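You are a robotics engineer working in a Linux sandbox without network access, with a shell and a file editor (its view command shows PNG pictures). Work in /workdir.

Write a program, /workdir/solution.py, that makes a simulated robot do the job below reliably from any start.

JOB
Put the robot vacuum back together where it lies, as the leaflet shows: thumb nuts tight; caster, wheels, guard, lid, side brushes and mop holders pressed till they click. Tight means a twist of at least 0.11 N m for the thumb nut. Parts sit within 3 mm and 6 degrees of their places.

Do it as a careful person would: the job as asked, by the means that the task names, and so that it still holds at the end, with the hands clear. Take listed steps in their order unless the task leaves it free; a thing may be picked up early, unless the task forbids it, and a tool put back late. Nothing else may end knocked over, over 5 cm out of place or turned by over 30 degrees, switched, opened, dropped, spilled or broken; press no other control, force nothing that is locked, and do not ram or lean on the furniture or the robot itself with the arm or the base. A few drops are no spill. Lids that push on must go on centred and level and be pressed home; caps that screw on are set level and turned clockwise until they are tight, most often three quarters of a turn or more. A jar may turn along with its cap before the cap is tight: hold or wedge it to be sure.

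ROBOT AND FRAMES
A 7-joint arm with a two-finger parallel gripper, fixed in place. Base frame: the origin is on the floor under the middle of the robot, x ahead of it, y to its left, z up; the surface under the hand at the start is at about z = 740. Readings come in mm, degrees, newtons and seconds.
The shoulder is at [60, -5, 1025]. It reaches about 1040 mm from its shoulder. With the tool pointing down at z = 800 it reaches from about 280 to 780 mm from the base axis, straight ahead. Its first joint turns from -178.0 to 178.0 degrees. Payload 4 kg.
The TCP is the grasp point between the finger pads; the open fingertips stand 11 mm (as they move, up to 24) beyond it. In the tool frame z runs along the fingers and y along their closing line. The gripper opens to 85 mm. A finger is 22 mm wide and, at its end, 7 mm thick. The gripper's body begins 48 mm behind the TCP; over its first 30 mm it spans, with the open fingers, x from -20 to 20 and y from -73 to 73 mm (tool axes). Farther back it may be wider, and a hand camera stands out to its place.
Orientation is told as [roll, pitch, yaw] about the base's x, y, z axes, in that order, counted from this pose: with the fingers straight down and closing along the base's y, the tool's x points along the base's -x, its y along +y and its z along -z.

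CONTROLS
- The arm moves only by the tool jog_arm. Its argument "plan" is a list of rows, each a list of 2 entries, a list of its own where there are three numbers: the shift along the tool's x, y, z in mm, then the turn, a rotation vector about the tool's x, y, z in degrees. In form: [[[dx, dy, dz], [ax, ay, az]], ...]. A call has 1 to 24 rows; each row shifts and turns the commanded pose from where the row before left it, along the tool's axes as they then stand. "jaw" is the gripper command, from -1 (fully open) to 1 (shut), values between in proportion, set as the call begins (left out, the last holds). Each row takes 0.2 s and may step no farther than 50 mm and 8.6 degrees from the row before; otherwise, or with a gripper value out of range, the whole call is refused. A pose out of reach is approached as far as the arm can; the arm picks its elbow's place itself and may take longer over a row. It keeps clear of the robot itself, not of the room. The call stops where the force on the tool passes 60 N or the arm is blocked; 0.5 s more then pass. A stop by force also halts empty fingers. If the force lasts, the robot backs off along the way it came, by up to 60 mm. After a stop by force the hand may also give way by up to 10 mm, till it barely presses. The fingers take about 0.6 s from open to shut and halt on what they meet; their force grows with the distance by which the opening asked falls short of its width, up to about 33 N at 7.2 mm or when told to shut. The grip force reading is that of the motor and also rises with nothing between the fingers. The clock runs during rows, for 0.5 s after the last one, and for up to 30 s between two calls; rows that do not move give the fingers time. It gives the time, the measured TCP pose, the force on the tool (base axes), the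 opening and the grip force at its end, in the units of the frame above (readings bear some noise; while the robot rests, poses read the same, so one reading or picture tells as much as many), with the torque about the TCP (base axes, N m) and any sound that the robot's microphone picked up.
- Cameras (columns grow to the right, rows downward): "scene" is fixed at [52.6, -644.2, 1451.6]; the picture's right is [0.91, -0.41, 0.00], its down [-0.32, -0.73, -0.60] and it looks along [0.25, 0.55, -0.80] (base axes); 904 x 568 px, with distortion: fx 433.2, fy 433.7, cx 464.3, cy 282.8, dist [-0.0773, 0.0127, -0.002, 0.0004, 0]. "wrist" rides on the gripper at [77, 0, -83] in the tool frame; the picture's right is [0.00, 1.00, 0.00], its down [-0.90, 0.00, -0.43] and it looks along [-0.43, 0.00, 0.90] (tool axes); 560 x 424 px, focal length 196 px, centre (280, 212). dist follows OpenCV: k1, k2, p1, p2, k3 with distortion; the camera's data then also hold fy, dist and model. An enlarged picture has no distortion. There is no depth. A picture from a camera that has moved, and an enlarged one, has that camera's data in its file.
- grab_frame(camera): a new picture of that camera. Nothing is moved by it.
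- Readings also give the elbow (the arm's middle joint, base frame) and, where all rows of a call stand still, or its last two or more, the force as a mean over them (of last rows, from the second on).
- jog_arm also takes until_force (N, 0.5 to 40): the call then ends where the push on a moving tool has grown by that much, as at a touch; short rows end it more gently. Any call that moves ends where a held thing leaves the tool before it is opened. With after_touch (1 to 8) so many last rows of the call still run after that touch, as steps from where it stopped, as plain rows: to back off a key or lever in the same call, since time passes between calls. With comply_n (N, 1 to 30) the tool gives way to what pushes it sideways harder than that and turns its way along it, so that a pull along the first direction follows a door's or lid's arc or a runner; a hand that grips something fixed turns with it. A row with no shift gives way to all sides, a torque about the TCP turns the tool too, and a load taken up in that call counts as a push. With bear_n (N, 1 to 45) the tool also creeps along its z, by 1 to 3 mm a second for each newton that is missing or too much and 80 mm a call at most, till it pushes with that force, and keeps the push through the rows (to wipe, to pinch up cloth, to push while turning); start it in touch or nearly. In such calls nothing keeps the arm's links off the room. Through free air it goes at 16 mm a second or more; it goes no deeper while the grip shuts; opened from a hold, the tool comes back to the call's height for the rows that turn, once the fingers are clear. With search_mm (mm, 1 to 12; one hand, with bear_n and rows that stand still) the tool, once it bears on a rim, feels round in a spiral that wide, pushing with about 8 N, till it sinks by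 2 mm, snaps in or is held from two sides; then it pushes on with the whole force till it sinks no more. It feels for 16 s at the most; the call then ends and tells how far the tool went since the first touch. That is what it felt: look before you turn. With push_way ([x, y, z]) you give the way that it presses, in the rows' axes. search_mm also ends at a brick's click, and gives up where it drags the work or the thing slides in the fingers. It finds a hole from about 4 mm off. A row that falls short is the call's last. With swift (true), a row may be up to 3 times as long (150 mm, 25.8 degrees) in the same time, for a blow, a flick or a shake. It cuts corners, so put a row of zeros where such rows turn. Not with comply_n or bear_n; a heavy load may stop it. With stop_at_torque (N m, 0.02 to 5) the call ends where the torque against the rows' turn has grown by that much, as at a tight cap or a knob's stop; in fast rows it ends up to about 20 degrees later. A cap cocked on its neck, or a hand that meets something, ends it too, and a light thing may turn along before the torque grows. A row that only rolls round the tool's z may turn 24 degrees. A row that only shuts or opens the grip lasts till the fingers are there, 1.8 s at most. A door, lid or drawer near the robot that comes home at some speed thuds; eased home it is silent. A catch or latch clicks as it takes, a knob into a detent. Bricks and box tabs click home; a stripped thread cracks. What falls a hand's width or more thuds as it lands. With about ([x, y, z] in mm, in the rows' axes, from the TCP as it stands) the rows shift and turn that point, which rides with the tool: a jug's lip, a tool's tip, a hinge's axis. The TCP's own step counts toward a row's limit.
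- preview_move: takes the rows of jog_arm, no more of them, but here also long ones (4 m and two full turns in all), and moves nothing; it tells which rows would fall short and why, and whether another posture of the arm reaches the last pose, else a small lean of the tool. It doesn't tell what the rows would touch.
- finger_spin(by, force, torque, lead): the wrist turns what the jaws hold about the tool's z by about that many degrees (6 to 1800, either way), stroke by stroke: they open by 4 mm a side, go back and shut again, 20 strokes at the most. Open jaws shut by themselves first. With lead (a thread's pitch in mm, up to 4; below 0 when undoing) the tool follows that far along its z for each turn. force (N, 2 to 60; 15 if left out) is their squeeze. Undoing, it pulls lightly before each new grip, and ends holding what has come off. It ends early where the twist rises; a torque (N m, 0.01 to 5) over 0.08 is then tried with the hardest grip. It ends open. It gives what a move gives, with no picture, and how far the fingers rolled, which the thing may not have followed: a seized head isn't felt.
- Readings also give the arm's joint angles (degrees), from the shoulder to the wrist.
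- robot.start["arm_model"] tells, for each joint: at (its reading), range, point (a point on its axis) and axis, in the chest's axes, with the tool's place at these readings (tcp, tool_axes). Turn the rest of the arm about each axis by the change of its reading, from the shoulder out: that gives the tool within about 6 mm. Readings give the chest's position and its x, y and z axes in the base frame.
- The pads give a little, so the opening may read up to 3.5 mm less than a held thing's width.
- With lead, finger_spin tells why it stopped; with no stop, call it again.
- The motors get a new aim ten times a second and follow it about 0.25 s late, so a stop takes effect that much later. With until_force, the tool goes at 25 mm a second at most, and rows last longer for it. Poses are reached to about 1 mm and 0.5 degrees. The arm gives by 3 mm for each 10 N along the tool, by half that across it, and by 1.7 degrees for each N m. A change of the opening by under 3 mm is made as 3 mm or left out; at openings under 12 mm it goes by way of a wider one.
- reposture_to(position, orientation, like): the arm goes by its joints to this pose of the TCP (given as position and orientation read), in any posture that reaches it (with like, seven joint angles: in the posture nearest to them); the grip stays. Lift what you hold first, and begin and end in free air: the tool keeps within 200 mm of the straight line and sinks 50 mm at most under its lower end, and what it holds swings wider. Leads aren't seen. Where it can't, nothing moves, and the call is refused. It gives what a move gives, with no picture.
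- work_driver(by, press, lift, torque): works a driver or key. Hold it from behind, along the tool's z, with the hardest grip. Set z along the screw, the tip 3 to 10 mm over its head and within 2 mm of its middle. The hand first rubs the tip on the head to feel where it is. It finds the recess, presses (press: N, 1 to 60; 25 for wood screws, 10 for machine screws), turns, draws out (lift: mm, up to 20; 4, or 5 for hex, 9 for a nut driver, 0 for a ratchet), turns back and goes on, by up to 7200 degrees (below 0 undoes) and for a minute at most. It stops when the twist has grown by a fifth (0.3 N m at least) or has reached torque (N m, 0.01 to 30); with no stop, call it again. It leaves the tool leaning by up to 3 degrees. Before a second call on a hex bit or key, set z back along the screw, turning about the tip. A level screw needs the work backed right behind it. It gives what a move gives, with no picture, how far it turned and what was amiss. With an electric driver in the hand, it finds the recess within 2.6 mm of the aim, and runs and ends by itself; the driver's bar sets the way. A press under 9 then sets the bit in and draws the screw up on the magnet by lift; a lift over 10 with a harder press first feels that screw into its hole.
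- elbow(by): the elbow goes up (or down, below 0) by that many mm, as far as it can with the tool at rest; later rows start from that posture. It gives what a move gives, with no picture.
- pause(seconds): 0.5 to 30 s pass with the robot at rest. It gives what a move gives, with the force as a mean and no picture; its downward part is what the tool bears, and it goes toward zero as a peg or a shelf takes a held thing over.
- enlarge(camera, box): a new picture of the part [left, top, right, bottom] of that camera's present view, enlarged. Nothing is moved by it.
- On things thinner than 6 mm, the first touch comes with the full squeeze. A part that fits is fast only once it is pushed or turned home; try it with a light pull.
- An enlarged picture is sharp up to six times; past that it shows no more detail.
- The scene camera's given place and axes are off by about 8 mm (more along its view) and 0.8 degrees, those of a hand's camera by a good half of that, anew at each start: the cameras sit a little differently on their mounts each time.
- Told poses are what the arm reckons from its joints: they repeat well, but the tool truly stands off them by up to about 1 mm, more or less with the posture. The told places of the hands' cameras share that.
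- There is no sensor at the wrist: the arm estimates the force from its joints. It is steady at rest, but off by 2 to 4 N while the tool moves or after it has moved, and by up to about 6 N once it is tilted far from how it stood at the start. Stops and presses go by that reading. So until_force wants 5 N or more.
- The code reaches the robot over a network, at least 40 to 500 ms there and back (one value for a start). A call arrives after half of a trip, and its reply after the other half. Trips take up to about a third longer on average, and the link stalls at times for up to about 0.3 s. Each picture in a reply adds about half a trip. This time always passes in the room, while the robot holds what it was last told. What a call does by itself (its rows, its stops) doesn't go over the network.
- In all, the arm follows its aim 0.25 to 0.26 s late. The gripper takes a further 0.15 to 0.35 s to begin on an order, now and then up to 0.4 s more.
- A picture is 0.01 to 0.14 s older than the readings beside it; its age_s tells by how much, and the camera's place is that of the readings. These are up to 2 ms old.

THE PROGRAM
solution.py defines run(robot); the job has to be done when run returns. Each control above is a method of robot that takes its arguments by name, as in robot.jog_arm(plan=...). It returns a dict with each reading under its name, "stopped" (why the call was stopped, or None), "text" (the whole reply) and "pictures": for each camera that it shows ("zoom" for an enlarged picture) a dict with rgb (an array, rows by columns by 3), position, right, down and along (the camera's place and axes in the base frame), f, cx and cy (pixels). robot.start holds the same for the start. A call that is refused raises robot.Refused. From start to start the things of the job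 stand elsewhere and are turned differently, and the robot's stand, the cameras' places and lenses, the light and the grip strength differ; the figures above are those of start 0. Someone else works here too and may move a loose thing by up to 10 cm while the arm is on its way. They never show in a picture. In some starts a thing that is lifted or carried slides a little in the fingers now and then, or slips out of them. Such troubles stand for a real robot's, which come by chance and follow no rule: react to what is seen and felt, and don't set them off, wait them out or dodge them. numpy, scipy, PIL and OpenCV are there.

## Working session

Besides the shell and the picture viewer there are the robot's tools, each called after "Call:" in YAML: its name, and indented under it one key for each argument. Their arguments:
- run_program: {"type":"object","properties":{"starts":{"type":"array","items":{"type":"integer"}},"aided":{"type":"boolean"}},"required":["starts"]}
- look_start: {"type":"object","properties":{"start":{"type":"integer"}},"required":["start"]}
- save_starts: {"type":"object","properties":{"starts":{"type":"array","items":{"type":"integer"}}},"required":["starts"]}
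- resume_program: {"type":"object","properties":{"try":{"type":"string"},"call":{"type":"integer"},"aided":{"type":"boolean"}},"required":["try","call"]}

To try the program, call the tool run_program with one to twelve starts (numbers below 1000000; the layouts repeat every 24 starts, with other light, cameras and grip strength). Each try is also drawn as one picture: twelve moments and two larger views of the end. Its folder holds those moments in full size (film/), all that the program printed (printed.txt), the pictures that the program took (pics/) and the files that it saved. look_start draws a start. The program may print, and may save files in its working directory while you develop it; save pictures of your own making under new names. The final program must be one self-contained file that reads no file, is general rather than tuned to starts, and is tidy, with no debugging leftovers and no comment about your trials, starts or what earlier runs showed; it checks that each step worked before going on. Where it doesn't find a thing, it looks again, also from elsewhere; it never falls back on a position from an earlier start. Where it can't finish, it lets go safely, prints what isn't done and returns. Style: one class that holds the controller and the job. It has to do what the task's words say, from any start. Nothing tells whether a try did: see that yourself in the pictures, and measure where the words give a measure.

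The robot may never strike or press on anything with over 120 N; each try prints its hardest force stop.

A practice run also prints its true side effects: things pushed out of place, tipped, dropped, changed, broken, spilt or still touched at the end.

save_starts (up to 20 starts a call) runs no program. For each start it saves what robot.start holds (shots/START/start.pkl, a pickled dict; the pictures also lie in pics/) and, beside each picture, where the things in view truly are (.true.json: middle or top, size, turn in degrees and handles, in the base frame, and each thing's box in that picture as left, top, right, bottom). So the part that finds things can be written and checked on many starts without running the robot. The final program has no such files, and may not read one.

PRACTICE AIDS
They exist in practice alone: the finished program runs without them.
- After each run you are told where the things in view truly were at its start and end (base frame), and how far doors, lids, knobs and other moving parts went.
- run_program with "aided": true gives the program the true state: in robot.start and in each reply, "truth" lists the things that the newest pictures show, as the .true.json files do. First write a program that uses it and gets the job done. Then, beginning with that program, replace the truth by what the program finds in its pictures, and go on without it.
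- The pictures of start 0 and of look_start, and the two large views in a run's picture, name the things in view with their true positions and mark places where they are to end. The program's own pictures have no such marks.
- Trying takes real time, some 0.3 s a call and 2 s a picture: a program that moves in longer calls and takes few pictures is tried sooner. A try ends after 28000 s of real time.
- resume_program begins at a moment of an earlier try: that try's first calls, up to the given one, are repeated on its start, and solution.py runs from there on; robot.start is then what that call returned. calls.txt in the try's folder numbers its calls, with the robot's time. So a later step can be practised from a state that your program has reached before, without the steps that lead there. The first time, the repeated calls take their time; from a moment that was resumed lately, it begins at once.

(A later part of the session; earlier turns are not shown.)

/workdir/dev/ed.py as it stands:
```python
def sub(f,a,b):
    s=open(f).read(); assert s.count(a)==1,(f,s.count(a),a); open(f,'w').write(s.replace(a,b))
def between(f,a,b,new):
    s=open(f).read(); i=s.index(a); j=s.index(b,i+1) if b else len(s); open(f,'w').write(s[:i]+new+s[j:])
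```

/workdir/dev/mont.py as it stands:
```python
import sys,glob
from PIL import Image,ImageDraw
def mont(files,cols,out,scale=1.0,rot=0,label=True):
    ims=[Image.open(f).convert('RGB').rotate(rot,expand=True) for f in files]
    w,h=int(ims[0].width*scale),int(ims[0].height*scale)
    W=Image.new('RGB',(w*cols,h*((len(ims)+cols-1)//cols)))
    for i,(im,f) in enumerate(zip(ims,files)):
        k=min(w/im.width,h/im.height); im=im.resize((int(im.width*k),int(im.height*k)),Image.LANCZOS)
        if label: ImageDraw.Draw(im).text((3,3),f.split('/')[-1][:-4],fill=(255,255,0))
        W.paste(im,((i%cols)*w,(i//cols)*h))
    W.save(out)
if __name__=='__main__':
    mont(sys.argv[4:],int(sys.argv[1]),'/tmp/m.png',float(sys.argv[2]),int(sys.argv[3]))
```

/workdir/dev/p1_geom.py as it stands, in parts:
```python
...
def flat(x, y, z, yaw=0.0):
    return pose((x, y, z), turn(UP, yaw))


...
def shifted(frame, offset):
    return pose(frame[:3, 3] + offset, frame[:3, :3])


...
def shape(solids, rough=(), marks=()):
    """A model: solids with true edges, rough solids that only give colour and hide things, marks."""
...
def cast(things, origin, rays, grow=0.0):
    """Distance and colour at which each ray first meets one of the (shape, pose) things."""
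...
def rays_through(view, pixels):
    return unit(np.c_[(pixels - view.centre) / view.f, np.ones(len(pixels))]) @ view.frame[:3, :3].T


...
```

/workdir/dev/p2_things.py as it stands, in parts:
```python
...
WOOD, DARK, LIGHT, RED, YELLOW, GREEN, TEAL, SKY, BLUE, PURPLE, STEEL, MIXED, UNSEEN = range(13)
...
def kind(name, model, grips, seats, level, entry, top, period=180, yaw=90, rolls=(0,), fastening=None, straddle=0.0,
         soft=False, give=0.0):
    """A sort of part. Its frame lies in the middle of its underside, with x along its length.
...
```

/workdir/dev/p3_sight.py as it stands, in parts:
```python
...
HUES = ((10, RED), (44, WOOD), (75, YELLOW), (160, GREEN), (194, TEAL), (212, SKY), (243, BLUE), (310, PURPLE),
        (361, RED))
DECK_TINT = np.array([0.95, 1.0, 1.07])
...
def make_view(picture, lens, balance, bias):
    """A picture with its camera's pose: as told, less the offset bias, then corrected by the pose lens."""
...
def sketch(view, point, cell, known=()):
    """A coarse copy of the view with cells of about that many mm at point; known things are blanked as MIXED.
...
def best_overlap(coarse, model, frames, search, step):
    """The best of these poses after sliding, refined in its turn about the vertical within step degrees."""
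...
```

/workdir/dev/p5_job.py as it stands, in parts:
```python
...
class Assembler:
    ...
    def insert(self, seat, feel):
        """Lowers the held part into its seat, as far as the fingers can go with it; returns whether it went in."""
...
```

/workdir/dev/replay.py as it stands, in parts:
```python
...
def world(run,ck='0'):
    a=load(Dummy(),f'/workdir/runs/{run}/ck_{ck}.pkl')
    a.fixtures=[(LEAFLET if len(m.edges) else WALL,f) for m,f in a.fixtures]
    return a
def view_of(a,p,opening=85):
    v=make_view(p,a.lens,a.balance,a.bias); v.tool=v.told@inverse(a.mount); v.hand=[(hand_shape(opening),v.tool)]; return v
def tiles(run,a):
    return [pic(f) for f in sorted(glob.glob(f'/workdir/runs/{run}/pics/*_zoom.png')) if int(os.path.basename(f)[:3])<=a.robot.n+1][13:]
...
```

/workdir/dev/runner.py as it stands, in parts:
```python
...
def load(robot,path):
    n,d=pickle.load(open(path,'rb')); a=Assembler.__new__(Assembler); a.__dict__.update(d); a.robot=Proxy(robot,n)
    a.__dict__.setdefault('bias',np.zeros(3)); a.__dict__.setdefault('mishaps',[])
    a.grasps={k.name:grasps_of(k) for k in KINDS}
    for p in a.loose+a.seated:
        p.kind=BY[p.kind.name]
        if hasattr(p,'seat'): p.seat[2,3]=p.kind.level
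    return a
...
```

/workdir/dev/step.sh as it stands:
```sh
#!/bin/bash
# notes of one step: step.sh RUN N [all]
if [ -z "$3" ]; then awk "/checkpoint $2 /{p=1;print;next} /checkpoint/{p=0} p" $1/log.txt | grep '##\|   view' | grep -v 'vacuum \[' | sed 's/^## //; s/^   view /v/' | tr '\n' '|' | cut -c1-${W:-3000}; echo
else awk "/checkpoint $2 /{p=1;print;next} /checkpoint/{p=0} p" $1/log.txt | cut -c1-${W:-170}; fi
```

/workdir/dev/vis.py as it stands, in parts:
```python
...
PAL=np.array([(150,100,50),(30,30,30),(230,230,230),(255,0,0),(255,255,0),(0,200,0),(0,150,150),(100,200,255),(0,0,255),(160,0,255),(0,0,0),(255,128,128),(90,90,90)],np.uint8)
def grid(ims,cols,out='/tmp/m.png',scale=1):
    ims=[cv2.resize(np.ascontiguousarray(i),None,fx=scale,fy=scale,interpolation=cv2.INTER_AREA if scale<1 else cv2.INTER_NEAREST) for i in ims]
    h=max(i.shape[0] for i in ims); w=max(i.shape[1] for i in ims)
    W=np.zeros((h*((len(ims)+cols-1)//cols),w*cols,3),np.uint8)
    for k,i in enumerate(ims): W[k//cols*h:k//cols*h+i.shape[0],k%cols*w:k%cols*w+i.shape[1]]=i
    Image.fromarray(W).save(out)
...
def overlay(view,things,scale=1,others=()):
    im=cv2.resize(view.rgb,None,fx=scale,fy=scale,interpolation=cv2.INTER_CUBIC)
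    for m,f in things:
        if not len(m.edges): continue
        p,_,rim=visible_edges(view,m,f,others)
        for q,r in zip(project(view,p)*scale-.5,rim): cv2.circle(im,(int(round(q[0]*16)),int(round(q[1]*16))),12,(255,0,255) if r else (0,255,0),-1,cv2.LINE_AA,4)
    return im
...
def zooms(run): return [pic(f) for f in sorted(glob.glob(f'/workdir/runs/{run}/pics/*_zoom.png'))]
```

```bash
cd /workdir; python3 dev/mont.py 3 0.8 0 runs/017_start26/v065.jpg runs/017_start26/v076.jpg runs/017_start26/v077.jpg runs/017_start26/v030.jpg runs/017_start26/v035.jpg runs/017_start26/v045.jpg
```

```text
(no output)
```

View /tmp/m.png

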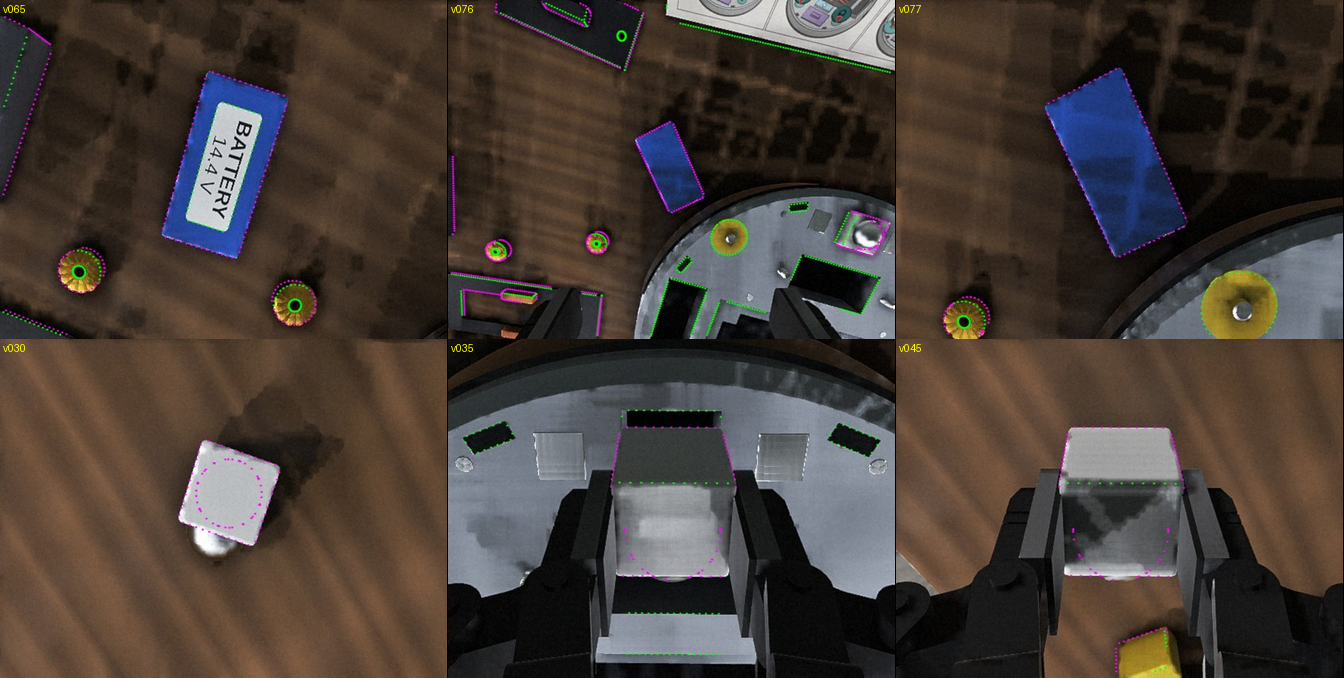

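```bash
cd /workdir; bash dev/step.sh runs/017_start35 1; bash dev/step.sh runs/017_start38 16;  bash dev/step.sh runs/017_start39 3; bash dev/step.sh runs/017_start34 0; bash dev/step.sh runs/017_start29 9
```

```text
#### checkpoint 1 call 133|v24|located ball caster [275.90 499.21 754.48] 0.00 1.63|v25|move ball caster final False tilt 90 skew 0|v26|approach [0.20 0.18 0.01 0.00 -0.00 0.40] 0.73|TROUBLE ball caster the fingers met something|v27|located ball caster [275.36 502.62 754.47] 0.00 1.60|v28|move ball caster final False tilt 0 skew 0|v29|approach [0.86 0.47 0.01 0.00 -0.00 0.86] 0.75|gripped ball caster 41 32.00 0.00 [0.25 0.14 0.57]|TROUBLE ball caster the fingers did not close on it|v30|located ball caster [280.35 503.99 754.48] 0.00 1.58|v31|move ball caster final False tilt 90 skew 24|v32|approach [0.42 -0.17 0.01 0.00 -0.00 0.06] 0.71|gripped ball caster 30 43.70 36.00 [-0.47 -0.27 0.36]|TROUBLE ball caster the fingers did not close on it|v33|located ball caster [280.67 503.47 754.48] 0.00 1.65|v34|move ball caster final False tilt -90 skew -24|v35|approach [0.64 0.96 0.01 -0.00 0.00 0.63] 0.80|gripped ball caster 30 43.90 35.90 [-0.07 0.11 0.26]|TROUBLE ball caster the fingers did not close on it|v36|located ball caster [280.62 507.86 754.48] 0.00 1.54|v37|move ball caster final False tilt 0 skew 12|v38|approach [0.77 0.26 0.01 0.00 -0.00 0.23] 0.75|gripped ball caster 41 32.40 0.20 [0.06 -0.78 0.47]|TROUBLE ball caster the fingers did not close on it|FAILED the fingers did not close on it|

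#### checkpoint 16 call 660|v164|located mop holder [442.44 -451.69 739.79] 1.00 2.00|v165|TROUBLE mop holder the hand cannot get at it|v166|located mop holder [507.76 -313.28 739.78] 1.00 1.98|v167|TROUBLE mop holder the hand cannot get at it|v168|located mop holder [442.41 -451.73 739.79] 1.00 1.98|v169|TROUBLE mop holder the hand cannot get at it|v170|located mop holder [507.95 -312.90 739.79] 1.00 1.99|v171|TROUBLE mop holder the hand cannot get at it|FAILED the hand cannot get at it|

#### checkpoint 3 call 242|v53|located battery cover [538.88 446.39 739.81] 1.00 1.91|v54|move battery cover final True tilt 0 skew 0|v55|approach [-0.21 -0.19 0.03 -0.00 -0.00 0.02] 0.92|gripped battery cover 40 31.20 0.00 [-0.01 0.27 0.08]|TROUBLE battery cover the fingers did not close on it|forget battery cover -1.00 0.05|v56|v57|located battery cover [507.15 516.85 739.81] 1.00 1.95|v58|move battery cover final True tilt 0 skew 0|v59|approach [-0.14 -0.21 0.04 -0.00 -0.00 0.06] 0.89|gripped battery cover 40 40.00 31.40 [-0.36 -0.29 0.57]|hold [0.19 -0.04 -0.31 -0.00 -0.32 0.12] 0.94|v60|hold [-0.00 -0.03 -0.11 0.00 -0.19 0.06] 0.88|v61|v62|hold [-0.05 -0.00 -0.04 0.00 -0.07 -0.04] 0.89|v63|v64|lowered 0.64 10 -4.01 False|pushed 0.15 False|

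#### checkpoint 0 call 106|v19|located water cartridge [509.77 -671.02 740.12] 1.00 1.75|v20|move water cartridge final False tilt 30 skew 0|v21|approach [0.34 -0.22 0.01 0.00 0.00 -0.01] 0.75|gripped water cartridge 26 26.10 39.60 [0.14 -0.59 -0.28]|hold [0.66 -0.23 0.01 -0.03 -0.11 -0.12] 0.85|v22|TROUBLE water cartridge it slipped out of the fingers|v23|v24|v25|located water cartridge [532.81 -607.58 753.17] 0.00 1.76|v26|move water cartridge final False tilt 120 skew 0|v27|approach [-0.02 0.44 0.01 0.00 -0.00 -0.12] 0.78|gripped water cartridge 70 61.20 0.00 [-0.19 -0.05 0.03]|TROUBLE water cartridge the fingers did not close on it|forget water cartridge -1.00 0.17|v28|v29|located water cartridge [609.23 -646.43 753.16] 0.00 1.83|v30|move water cartridge final False tilt -45 skew 0|v31|approach [0.18 0.36 0.01 0.00 0.00 -0.06] 0.82|gripped water cartridge 70 69.90 39.10 [-2.07 -1.06 2.12]|hold [0.76 -0.47 -0.71 -0.09 0.15 0.25] 0.98|v32|hold [-0.04 -0.22 0.04 -0.00 0.06 -0.11] 0.96|v33|set down 0.19|v34|located water cartridge [480.85 319.93 740.12] 1.00 1.93|v35|move water cartridge final True tilt 0 skew 0|v36|approach [0.11 0.26 0.00 0.00 -0.00 0.15] 0.83|gripped water cartridge 26 26.10 38.80 [-0.22 -0.08 -0.58]|hold [0.77 -0.41 -0.82 -0.13 0.29 -0.02] 1.00|v37|hold [0.11 0.08 0.06 -0.00 0.01 0.10] 0.92|v38|v39|hold [0.01 -0.03 0.03 -0.02 0.04 0.07] 0.93|v40|v41|lowered -14.83 -4 -15.63 False|pushed -0.57 False|

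#### checkpoint 9 call 423|v98|located foam filter [391.07 -322.24 739.92] 1.00 1.86|v99|move foam filter final True tilt 0 skew 0|v100|approach [0.34 0.92 -0.01 -0.00 -0.00 -0.04] 0.72|gripped foam filter 42 34.50 2.30 [0.15 0.33 0.48]|hold [-4.76 0.03 2.03 -0.02 -16.77 0.18] 0.55|v101|hold [-2.83 0.23 10.75 -0.07 4.34 0.29] 0.95|v102|v103|host [0.02 0.04 0.00 -0.00 0.00 0.01] 0.33|hold [-5.79 -0.12 7.01 -0.04 -8.79 0.09] 0.78|v104|v105|host [-0.02 -0.20 -0.00 0.00 -0.00 -0.02] 0.60|lowered -21.85 -4 -22.50 False|pushed 18.13 False|pushed 17.93 False|pushed 17.03 False|BAD SEAT foam filter False|
```

```bash
cd /workdir; python3 dev/mont.py 3 0.8 0 runs/017_start35/v025.jpg runs/017_start35/v026.jpg runs/017_start35/v033.jpg runs/017_start38/v164.jpg runs/017_start29/v10[0-6].jpg runs/017_start29/v110.jpg
```

```text
(no output)
```

View /tmp/m.png

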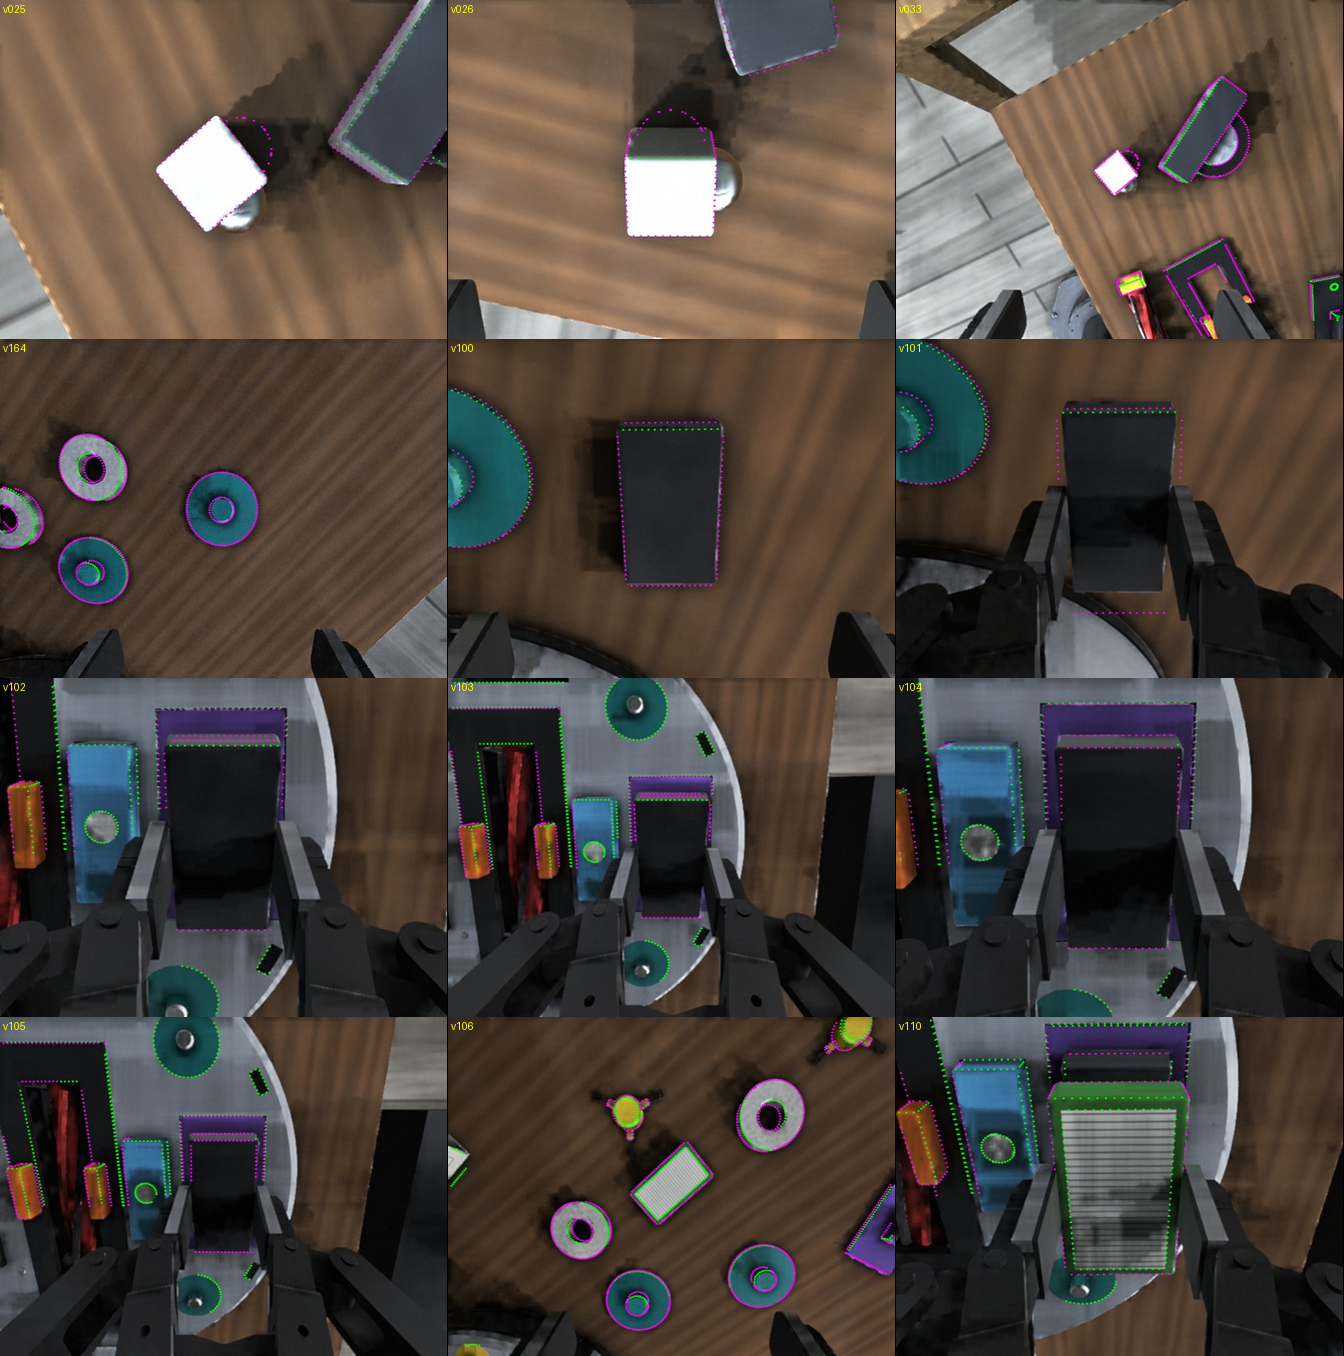

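```bash
cd /workdir; grep '##' runs/017_start32/log.txt runs/017_start33/log.txt | cut -c1-200; ls runs/017_start32/pics runs/017_start33/pics | grep zoom.png | tr '\n' ' '; cat > /tmp/t.py <<'EOF'
import sys; sys.path.insert(0,'/workdir/dev')
from vis import *
ims=[]
for r,idx in (('017_start32',(0,1,2)),('017_start33',(1,2,3))):
    z=zooms(r); 
    vs=[make_view(z[i],np.eye(4),1/DECK_TINT,np.zeros(3)) for i in idx]
    ims+=[v.rgb for v in vs]+[PAL[v.classes] for v in vs]
grid(ims,3,scale=0.75)
EOF
python3 /tmp/t.py
```

```text
runs/017_start32/log.txt:## vacuum 0.37
runs/017_start33/log.txt:## vacuum 0.74
runs/017_start33/log.txt:## mount [76.84 0.04 -82.91] [0.89 0.03 0.00]
003_zoom.png 006_zoom.png 009_zoom.png 012_zoom.png 015_zoom.png 018_zoom.png 003_zoom.png 006_zoom.png 010_zoom.png 015_zoom.png 018_zoom.png 023_zoom.png 028_zoom.png 032_zoom.png 035_zoom.png 
```

View /tmp/m.png

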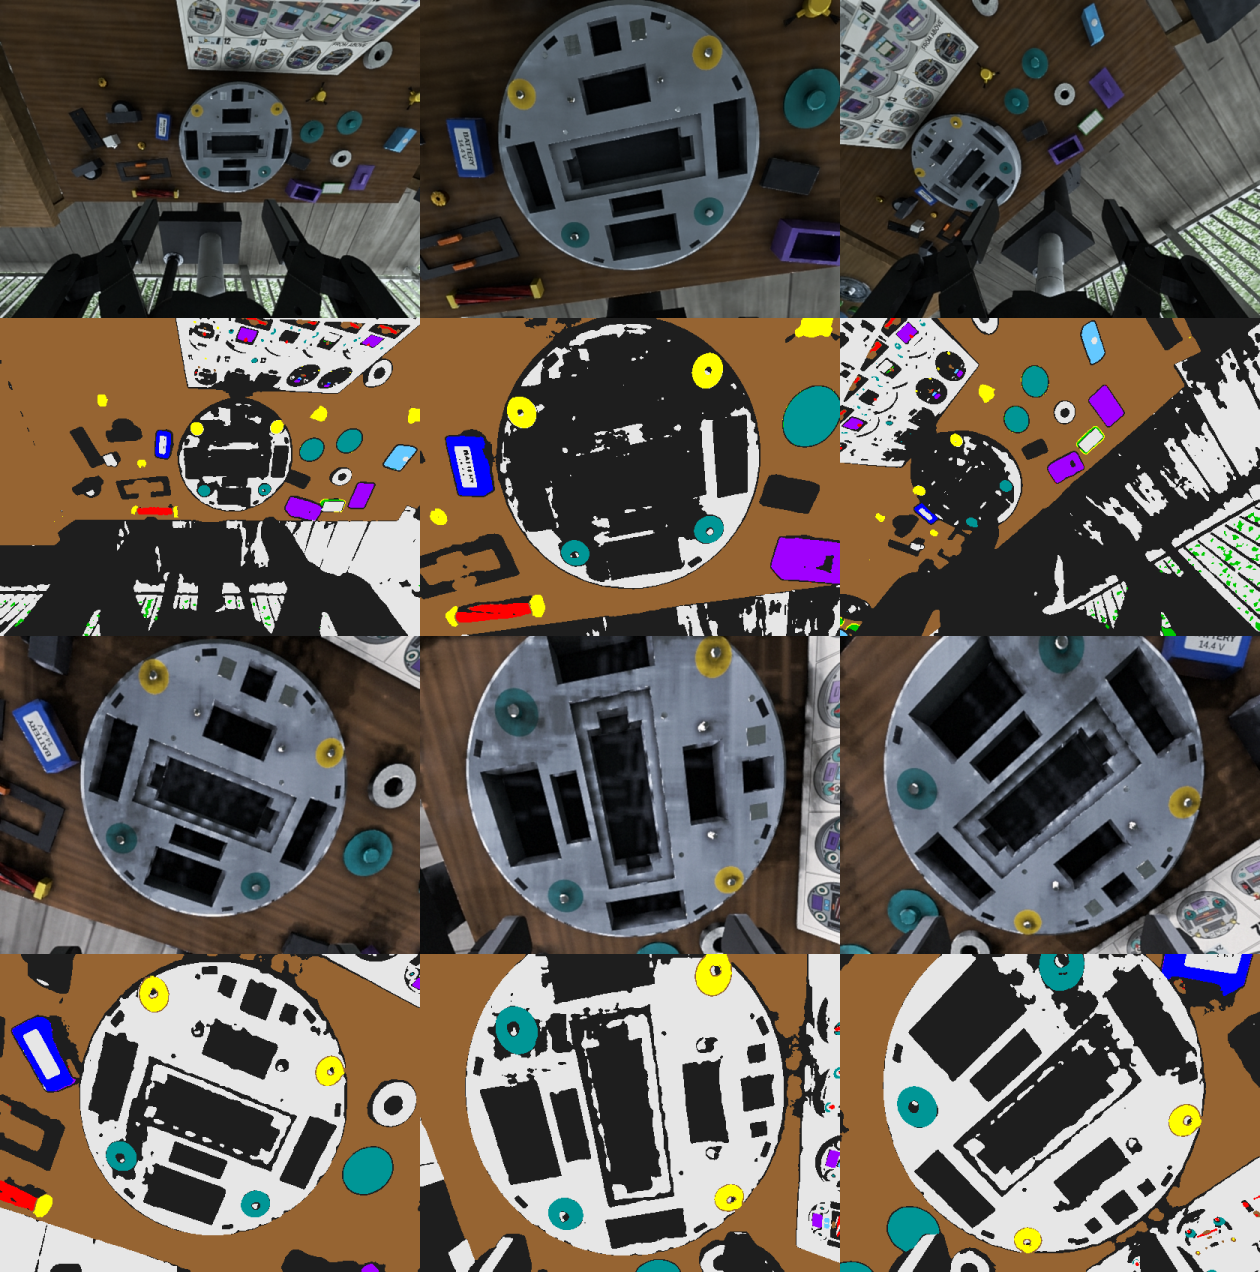

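```bash
cd /workdir; ls shots | tr '\n' ' '; echo; ls runs | tr '\n' ' '; cat > /tmp/t.py <<'EOF'
import sys; sys.path.insert(0,'/workdir/dev')
from vis import *
np.set_printoptions(precision=2,suppress=True,linewidth=200)
for r in ('017_start33','017_start34','017_start36','017_start26'):
    z=zooms(r)[:9]
    vs=[make_view(p,np.eye(4),1/DECK_TINT,np.zeros(3)) for p in z]
    v=vs[0]
    seeds=[np.array([60,-5,0])+(430,s,0) for s in (-300,0,300)]
    frames=[flat(*s[:2],806,y) for s in seeds for y in range(0,360,15)]
    frame,_,share=best_overlap(sketch(v,frames[24][:3,3],5),VACUUM,frames,180,15)
    frame,_,share2=best_overlap(sketch(vs[1],frame[:3,3],3),VACUUM,[frame],80,10)
    out=[]
    ims=[]
    for view in vs[1:]:
        shown,_,sh = best_overlap(sketch(view, frame[:3, 3], 2), VACUUM, [frame], 25, 3)
        shown, support = fit([view], VACUUM, shown, (8, 8, 8, 0.7, 0.7, 2), (), (5, 4, 3, 2, 1.2, 0.7, 0.5))
        out.append(support); ims.append(overlay(view,[(VACUUM,shown)]))
    print(r,share,share2,np.array(out))
    if r.endswith('33'): grid(ims[1:3],2,scale=1.2)
EOF
python3 /tmp/t.py
```

```text
0 1 10 11 12 13 14 15 16 17 18 19 2 20 21 22 23 24 25 26 3 30 4 5 6 7 8 9 
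002_start0 004_start0 005_start0 006_start0 007_start0 008_start0 009_start1 009_start17 009_start21 009_start4 009_start6 009_start7 010_start0 010_start17 010_start21 010_start4 011_start0 012_start0 013_start0 014_start1 014_start17 014_start21 014_start4 014_start6 014_start7 015_start21 015_start7 016_start7 017_start26 017_start27 017_start29 017_start32 017_start33 017_start34 017_start35 017_start36 017_start37 017_start38 017_start39 017_start40 017_start33 0.7167321791784956 0.7384014441060195 [0.92 0.34 0.34 0.26 0.35 0.29 0.31 0.4 ]
017_start34 0.7776695946220941 0.7640470073978595 [0.93 0.96 0.95 0.96 0.95 0.89 0.89 0.92]
017_start36 0.8496619141103792 0.818530202103889 [0.99 0.99 0.93 0.99 1.   0.97 0.93 0.98]
017_start26 0.6651381185292446 0.6641841219392551 [0.99 0.96 0.96 0.98 0.98 0.95 0.95 0.94]
```

View /tmp/m.png

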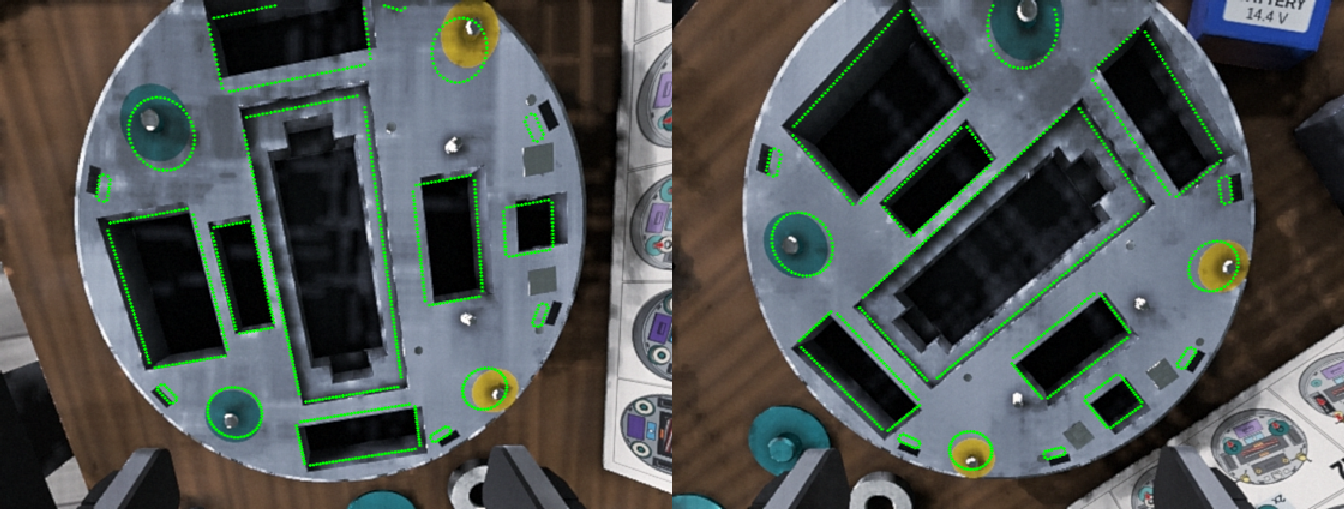

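```bash
cd /workdir; cat > /tmp/t.py <<'EOF'
import sys; sys.path.insert(0,'/workdir/dev')
from vis import *
np.set_printoptions(precision=2,suppress=True,linewidth=200)
for r in ('017_start33','017_start34'):
    z=zooms(r)[:9]
    vs=[make_view(p,np.eye(4),1/DECK_TINT,np.zeros(3)) for p in z]
    v=vs[0]
    seeds=[np.array([60,-5,0])+(430,s,0) for s in (-300,0,300)]
    frames=[flat(*s[:2],806,y) for s in seeds for y in range(0,360,15)]
    frame,_,share=best_overlap(sketch(v,frames[24][:3,3],5),VACUUM,frames,180,15)
    frame,_,share2=best_overlap(sketch(vs[1],frame[:3,3],3),VACUUM,[frame],80,10)
    for view in vs[1:4]:
      for dz in (0,10,20):
        shown,_,sh = best_overlap(sketch(view, frame[:3, 3], 2), VACUUM, [shifted(frame,dz*UP)], 25, 3)
        shown, support = fit([view], VACUUM, shown, (8, 8, 8, 0.7, 0.7, 2), (), (5, 4, 3, 2, 1.2, 0.7, 0.5))
        print(r,dz,round(view.f),view.told[:3,3],shown[:3,3],round(sh,2),round(support,2))
EOF
python3 /tmp/t.py; head -3 runs/017_start33/calls.txt | cut -c1-200; grep -h '## lens' runs/01[47]_*/log.txt | awk 'NR%2==0' | cut -c1-100; python3 - <<'EOF'
import pickle,json,glob
for s in range(0,27):
    d=pickle.load(open(f'/workdir/shots/{s}/start.pkl','rb'))
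    t=json.load(open(glob.glob(f'/workdir/shots/{s}/pics/*scene.true.json')[0]))
    t=t if isinstance(t,list) else t.get('things',t)
    v=[x for x in t if 'vacuum' in str(x.get('name'))][:1]
    print(s,d['position'],d['chest position'],round(d['pictures']['wrist']['f'],1),v and {k:v[0][k] for k in v[0] if k in('middle','top','size')})
EOF
```

```text
017_start33 0 388 [ 550.1  197.2 1184.4] [518.82 179.54 820.32] 0.74 0.92
017_start33 10 388 [ 550.1  197.2 1184.4] [518.83 179.54 820.34] 0.78 0.92
017_start33 20 388 [ 550.1  197.2 1184.4] [518.83 179.54 820.36] 0.69 0.92
017_start33 0 314 [ 519.4  179.8 1066.3] [513.19 174.27 808.64] 0.65 0.34
017_start33 10 314 [ 519.4  179.8 1066.3] [515.72 176.54 820.86] 0.72 0.94
017_start33 20 314 [ 519.4  179.8 1066.3] [515.72 176.54 820.87] 0.59 0.94
017_start33 0 313 [ 518.5  179.  1066.1] [514.24 172.08 810.34] 0.62 0.34
017_start33 10 313 [ 518.5  179.  1066.1] [516.04 173.62 820.75] 0.69 0.93
017_start33 20 313 [ 518.5  179.  1066.1] [516.05 173.62 820.76] 0.58 0.93
017_start34 0 388 [ 530.2 -204.4 1180. ] [ 469.77 -174.81  803.24] 0.77 0.93
017_start34 10 388 [ 530.2 -204.4 1180. ] [ 469.78 -174.81  803.33] 0.62 0.93
017_start34 20 388 [ 530.2 -204.4 1180. ] [ 472.39 -176.36  813.51] 0.47 0.29
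017_start34 0 312 [ 469.1 -175.  1065.5] [ 473.31 -179.06  802.11] 0.69 0.96
017_start34 10 312 [ 469.1 -175.  1065.5] [ 473.44 -178.86  802.6 ] 0.47 0.9
017_start34 20 312 [ 469.1 -175.  1065.5] [ 468.87 -173.8   825.66] 0.34 0.26
017_start34 0 313 [ 468.6 -174.6 1066.3] [ 477.32 -180.29  802.31] 0.72 0.95
017_start34 10 313 [ 468.6 -174.6 1066.3] [ 477.37 -180.37  802.56] 0.49 0.93
017_start34 20 313 [ 468.6 -174.6 1066.3] [ 472.55 -174.8   825.89] 0.31 0.27
1 7.5 s reposture_to
2 7.7 s enlarge
3 10.4 s jog_arm
## lens [-1.44 -1.38 8.30 -0.35 -0.16 -0.02] [579.69 19.89 806.12]
## lens [-1.05 -2.90 0.19 0.35 -0.24 -0.30] [512.74 -75.35 806.12]
## lens [4.16 0.47 6.31 0.21 -0.32 -0.65] [388.58 -288.73 805.72]
## lens [1.68 0.75 8.83 -0.03 0.10 0.01] [566.57 209.37 805.72]
## lens [-5.02 0.42 -6.49 0.07 0.06 -0.01] [588.79 -73.32 805.81]
## lens [-1.05 -1.27 -8.52 -0.43 0.07 -0.33] [487.92 214.21 805.91]
## lens [-3.11 1.56 -3.89 -0.11 -0.52 -0.26] [470.53 -28.70 805.61]
## lens [-5.67 4.59 0.11 0.67 -0.20 0.26] [406.34 -35.23 805.81]
## lens [-0.62 -1.40 3.15 -0.17 -0.08 0.41] [466.16 -76.66 805.91]
## lens [1.18 0.23 -4.01 0.75 -0.49 0.46] [476.67 -175.53 806.11]
## lens [-0.14 0.93 -2.61 -0.08 -0.48 -0.30] [419.54 -37.47 805.42]
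## lens [-0.11 -6.92 4.72 0.24 -0.12 -0.21] [430.33 -30.19 805.81]
## lens [2.02 -0.04 -4.19 -0.21 -0.30 -0.16] [559.61 -84.06 805.61]
## lens [4.71 0.69 -3.84 0.11 0.48 -0.57] [396.51 -60.95 805.81]
## lens [-3.26 0.18 6.85 -0.26 -0.20 0.15] [530.41 -29.52 805.81]
## lens [-1.16 -2.21 2.14 -0.44 0.67 0.09] [523.03 17.62 805.82]
0 [427.3, -168.5, 1086.1] [0.1, 0.1, 1024.6] 195.8 {'size': [330.0, 330.0, 80.0]}
1 [443.7, 196.2, 1034.0] [0.0, 0.0, 1024.6] 195.8 {'size': [330.0, 330.0, 80.0]}
2 [259.3, -403.9, 1037.9] [-0.1, -0.0, 1024.8] 195.8 {'size': [330.0, 330.0, 80.0]}
3 [470.6, -272.0, 1013.0] [-0.1, -0.1, 1024.8] 195.8 {'size': [330.0, 330.0, 80.0]}
4 [382.0, 255.3, 1083.9] [0.0, -0.0, 1024.8] 195.8 {'size': [330.0, 330.0, 80.0]}
5 [395.6, -234.6, 1110.2] [0.1, -0.1, 1024.7] 195.8 {'size': [330.0, 330.0, 80.0]}
6 [230.9, -382.1, 1049.2] [0.2, -0.1, 1024.9] 195.8 {'size': [330.0, 330.0, 80.0]}
7 [475.0, -118.4, 1038.7] [0.1, 0.0, 1025.0] 195.8 {'size': [330.0, 330.0, 80.0]}
8 [455.3, -297.3, 1056.6] [-0.0, 0.1, 1024.7] 195.8 {'size': [330.0, 330.0, 80.0]}
9 [457.2, -51.1, 1050.6] [0.2, -0.0, 1024.9] 195.8 {'size': [330.0, 330.0, 80.0]}
10 [458.9, 28.9, 1083.0] [-0.0, -0.0, 1024.7] 195.8 {'size': [330.0, 330.0, 80.0]}
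11 [546.3, 9.0, 1014.3] [-0.2, 0.1, 1024.8] 195.8 {'size': [330.0, 330.0, 80.0]}
12 [470.4, -273.0, 1005.6] [-0.1, -0.2, 1024.8] 195.8 {'size': [330.0, 330.0, 80.0]}
13 [460.3, 12.4, 1020.3] [0.1, -0.1, 1024.7] 195.8 {'size': [330.0, 330.0, 80.0]}
14 [455.6, -63.9, 1076.8] [-0.1, -0.2, 1024.7] 195.8 {'size': [330.0, 330.0, 80.0]}
15 [456.5, 52.1, 1059.8] [0.1, -0.2, 1024.8] 195.8 {'size': [330.0, 330.0, 80.0]}
16 [445.5, 113.1, 1051.7] [-0.1, -0.1, 1024.8] 195.8 {'size': [330.0, 330.0, 80.0]}
17 [409.7, -195.8, 1090.5] [-0.0, 0.2, 1025.0] 195.8 {'size': [330.0, 330.0, 80.0]}
18 [406.3, -248.6, 1096.2] [0.0, 0.0, 1024.8] 195.8 {'size': [330.0, 330.0, 80.0]}
19 [478.6, -53.7, 1026.6] [0.0, 0.0, 1024.7] 195.8 {'size': [330.0, 330.0, 80.0]}
20 [463.8, -145.6, 1041.3] [0.1, -0.0, 1024.7] 195.8 {'size': [330.0, 330.0, 80.0]}
21 [25.6, -374.8, 1109.0] [0.2, 0.1, 1024.8] 195.8 {'size': [330.0, 330.0, 80.0]}
22 [344.4, -288.6, 1022.3] [-0.0, -0.0, 1024.8] 195.8 {'size': [330.0, 330.0, 80.0]}
23 [482.3, -77.8, 1051.7] [0.0, 0.0, 1025.0] 195.8 {'size': [330.0, 330.0, 80.0]}
24 [447.7, 104.2, 1109.7] [0.1, -0.0, 1025.0] 195.8 {'size': [330.0, 330.0, 80.0]}
25 [524.1, -143.4, 1009.5] [0.1, 0.1, 1024.7] 195.8 {'size': [330.0, 330.0, 80.0]}
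26 [466.3, 176.4, 1061.1] [0.1, 0.2, 1024.9] 195.8 {'size': [330.0, 330.0, 80.0]}
```

```bash
cd /workdir; cat > /tmp/t.py <<'EOF'
import sys; sys.path.insert(0,'/workdir/dev')
from replay import *
np.set_printoptions(precision=2,suppress=True,linewidth=200)
def light(v,bal):
    rgb=v.smooth*bal.astype(np.float32); w=np.float32(v.classes==WOOD)
    s=lambda x: cv2.GaussianBlur(cv2.resize(x,None,fx=1/8,fy=1/8,interpolation=cv2.INTER_AREA),(0,0),8)
    return cv2.resize((s(rgb[...,0]*w)+1e-3*90)/(s(w)+1e-3),v.rgb.shape[1::-1])
for run in sorted(os.listdir('/workdir/runs')):
    if not run.startswith(('014','017')) or not os.path.exists(f'/workdir/runs/{run}/ck_0.pkl'): continue
    a=world(run); D={'dark':[],'light':[],'deck':[],'wood':[]}
    for p in tiles(run,a):
        v=view_of(a,p); L=light(v,a.balance); val=(v.smooth*a.balance).max(2)
        px=np.indices(val.shape)[::-1][:,::3,::3].reshape(2,-1).T+.5; rays=rays_through(v,px)
        hid=cast(v.hand,v.frame[:3,3],rays,5)[1]>=0
        for name,things,col in (('dark',[(q.kind.model,q.frame) for q in a.loose],DARK),('light',[(q.kind.model,q.frame) for q in a.loose],LIGHT),('deck',[(VACUUM,a.vacuum)],LIGHT)):
            m=((cast(things,v.frame[:3,3],rays,0)[1]==col)&~hid).reshape(val[::3,::3].shape)
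            m=cv2.erode(np.uint8(m),np.ones((3,3),np.uint8))>0
            D[name]+=list(np.c_[val[::3,::3][m],(val/L)[::3,::3][m]])
        D['wood'].append(np.median(L))
    f=lambda k,q: np.percentile(np.array(D[k]),q,axis=0)
    print(run,'wood',np.round(np.percentile(D['wood'],(0,100))),'dark50/97',f('dark',50),f('dark',97),'light15/50',f('light',15),f('light',50),'deck25/50',f('deck',25),f('deck',50))
EOF
python3 /tmp/t.py
```

```text
014_start1 wood [ 69. 113.] dark50/97 [39.04  0.46] [68.28  1.11] light15/50 [163.48   2.01] [188.41   2.25] deck25/50 [134.66   1.66] [159.31   2.2 ]
014_start17 wood [52. 80.] dark50/97 [37.13  0.56] [90.93  1.27] light15/50 [140.06   2.23] [157.32   2.55] deck25/50 [125.53   2.05] [136.12   2.41]
014_start21 wood [66. 95.] dark50/97 [46.94  0.66] [70.18  1.06] light15/50 [171.05   2.24] [189.76   2.45] deck25/50 [158.43   2.16] [172.01   2.5 ]
014_start4 wood [ 68. 102.] dark50/97 [40.78  0.54] [48.48  0.6 ] light15/50 [179.92   2.14] [196.73   2.32] deck25/50 [107.59   1.57] [143.85   1.95]
014_start6 wood [ 70. 101.] dark50/97 [48.59  0.61] [65.94  1.09] light15/50 [177.08   2.14] [203.49   2.34] deck25/50 [153.54   2.02] [170.39   2.24]
014_start7 wood [61. 84.] dark50/97 [41.72  0.61] [64.54  1.02] light15/50 [142.12   2.16] [167.74   2.39] deck25/50 [125.26   1.83] [148.68   2.18]
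017_start26 wood [ 69. 112.] dark50/97 [49.42  0.74] [122.02   1.16] light15/50 [107.07   1.08] [174.38   2.11] deck25/50 [35.9   0.43] [94.4   1.21]
017_start27 wood [ 72. 118.] dark50/97 [65.55  0.79] [130.12   1.14] light15/50 [97.69  0.99] [182.14   2.26] deck25/50 [91.5   0.89] [147.35   1.49]
017_start29 wood [ 54. 101.] dark50/97 [37.64  0.56] [55.74  0.97] light15/50 [131.94   2.08] [167.91   2.49] deck25/50 [95.03  1.7 ] [117.37   2.14]
017_start34 wood [ 59. 101.] dark50/97 [45.77  0.64] [109.15   1.19] light15/50 [77.76  1.02] [163.41   2.29] deck25/50 [78.43  0.88] [122.72   1.45]
017_start35 wood [ 64. 133.] dark50/97 [49.63  0.54] [81.4   1.03] light15/50 [185.74   1.92] [224.54   2.15] deck25/50 [154.51   1.6 ] [179.03   1.99]
017_start36 wood [ 69. 102.] dark50/97 [50.14  0.58] [77.99  0.96] light15/50 [177.15   2.15] [202.8   2.4] deck25/50 [141.97   1.56] [160.31   2.11]
017_start37 wood [62. 98.] dark50/97 [37.05  0.56] [66.69  1.05] light15/50 [169.87   2.23] [190.72   2.44] deck25/50 [150.65   2.05] [162.95   2.38]
017_start38 wood [43. 90.] dark50/97 [36.75  0.51] [49.85  0.9 ] light15/50 [126.26   2.02] [157.13   2.38] deck25/50 [98.94  1.48] [119.31   1.8 ]
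017_start39 wood [60. 94.] dark50/97 [79.44  0.98] [97.96  1.17] light15/50 [93.14  1.08] [173.29   2.38] deck25/50 [72.44  0.85] [111.09   1.38]
017_start40 wood [56. 90.] dark50/97 [49.51  0.82] [95.13  1.15] light15/50 [70.94  1.01] [131.64   2.25] deck25/50 [72.91  0.88] [109.58   1.38]
```

```bash
cd /workdir; cp dev/p[1-5]*.py dev/old/; cat > /tmp/e.py <<'EOF'
import sys; sys.path.insert(0,'/workdir/dev')
from ed import *
f='/workdir/dev/p3_sight.py'
between(f,'def colours(','def make_view','''def blurred(image):
    small = cv2.resize(np.float32(image), None, fx=1 / 8, fy=1 / 8, interpolation=cv2.INTER_AREA)
    return cv2.resize(cv2.GaussianBlur(small, (0, 0), 8), image.shape[1::-1])


def colours(smooth, balance):
    """Each pixel's colour class; balance holds the gains that make grey things grey.

    Greys count as light or dark by their brightness against that of the wood round them.
    """
    rgb = cv2.GaussianBlur(smooth, (0, 0), 0.6) * balance.astype(np.float32)
    hue, saturation, value = cv2.split(cv2.cvtColor(rgb, cv2.COLOR_RGB2HSV))
    limits, names = np.array(HUES).T
    classes = names[np.searchsorted(limits, hue)]
    green, blue = rgb[..., 1], rgb[..., 2]
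    classes[(classes == WOOD) & (hue > 31) & (green - blue > 0.32 * (green + blue + 6))] = YELLOW
    grey = saturation * value < 0.24 * value + 4
    wood = (classes == WOOD) & ~grey
    usual = np.median(value[wood]) if wood.mean() > 0.03 else 70.0
    shade = (blurred(value * wood) + 0.03 * usual) / (blurred(wood) + 0.03)
    classes[grey] = np.where(value > np.minimum(1.35 * shade, 135), LIGHT, DARK)[grey]
    return classes.astype(np.uint8)


''')
EOF
python3 /tmp/e.py; cat > /tmp/t.py <<'EOF'
import sys; sys.path.insert(0,'/workdir/dev')
from replay import *
ims=[]
z=zooms('017_start32'); vs=[make_view(z[i],np.eye(4),1/DECK_TINT,np.zeros(3)) for i in (0,1)]
for v in vs: ims+=[v.rgb,PAL[v.classes]]
for run in ('017_start26','017_start39','017_start40'):
    a=world(run); T=tiles(run,a); print(len(T))
    for k in (5,9):
        v=view_of(a,T[k]); ims+=[v.rgb,PAL[v.classes]]
grid(ims,4,scale=0.6)
EOF
python3 /tmp/t.py
```

```text
18
22
22
```

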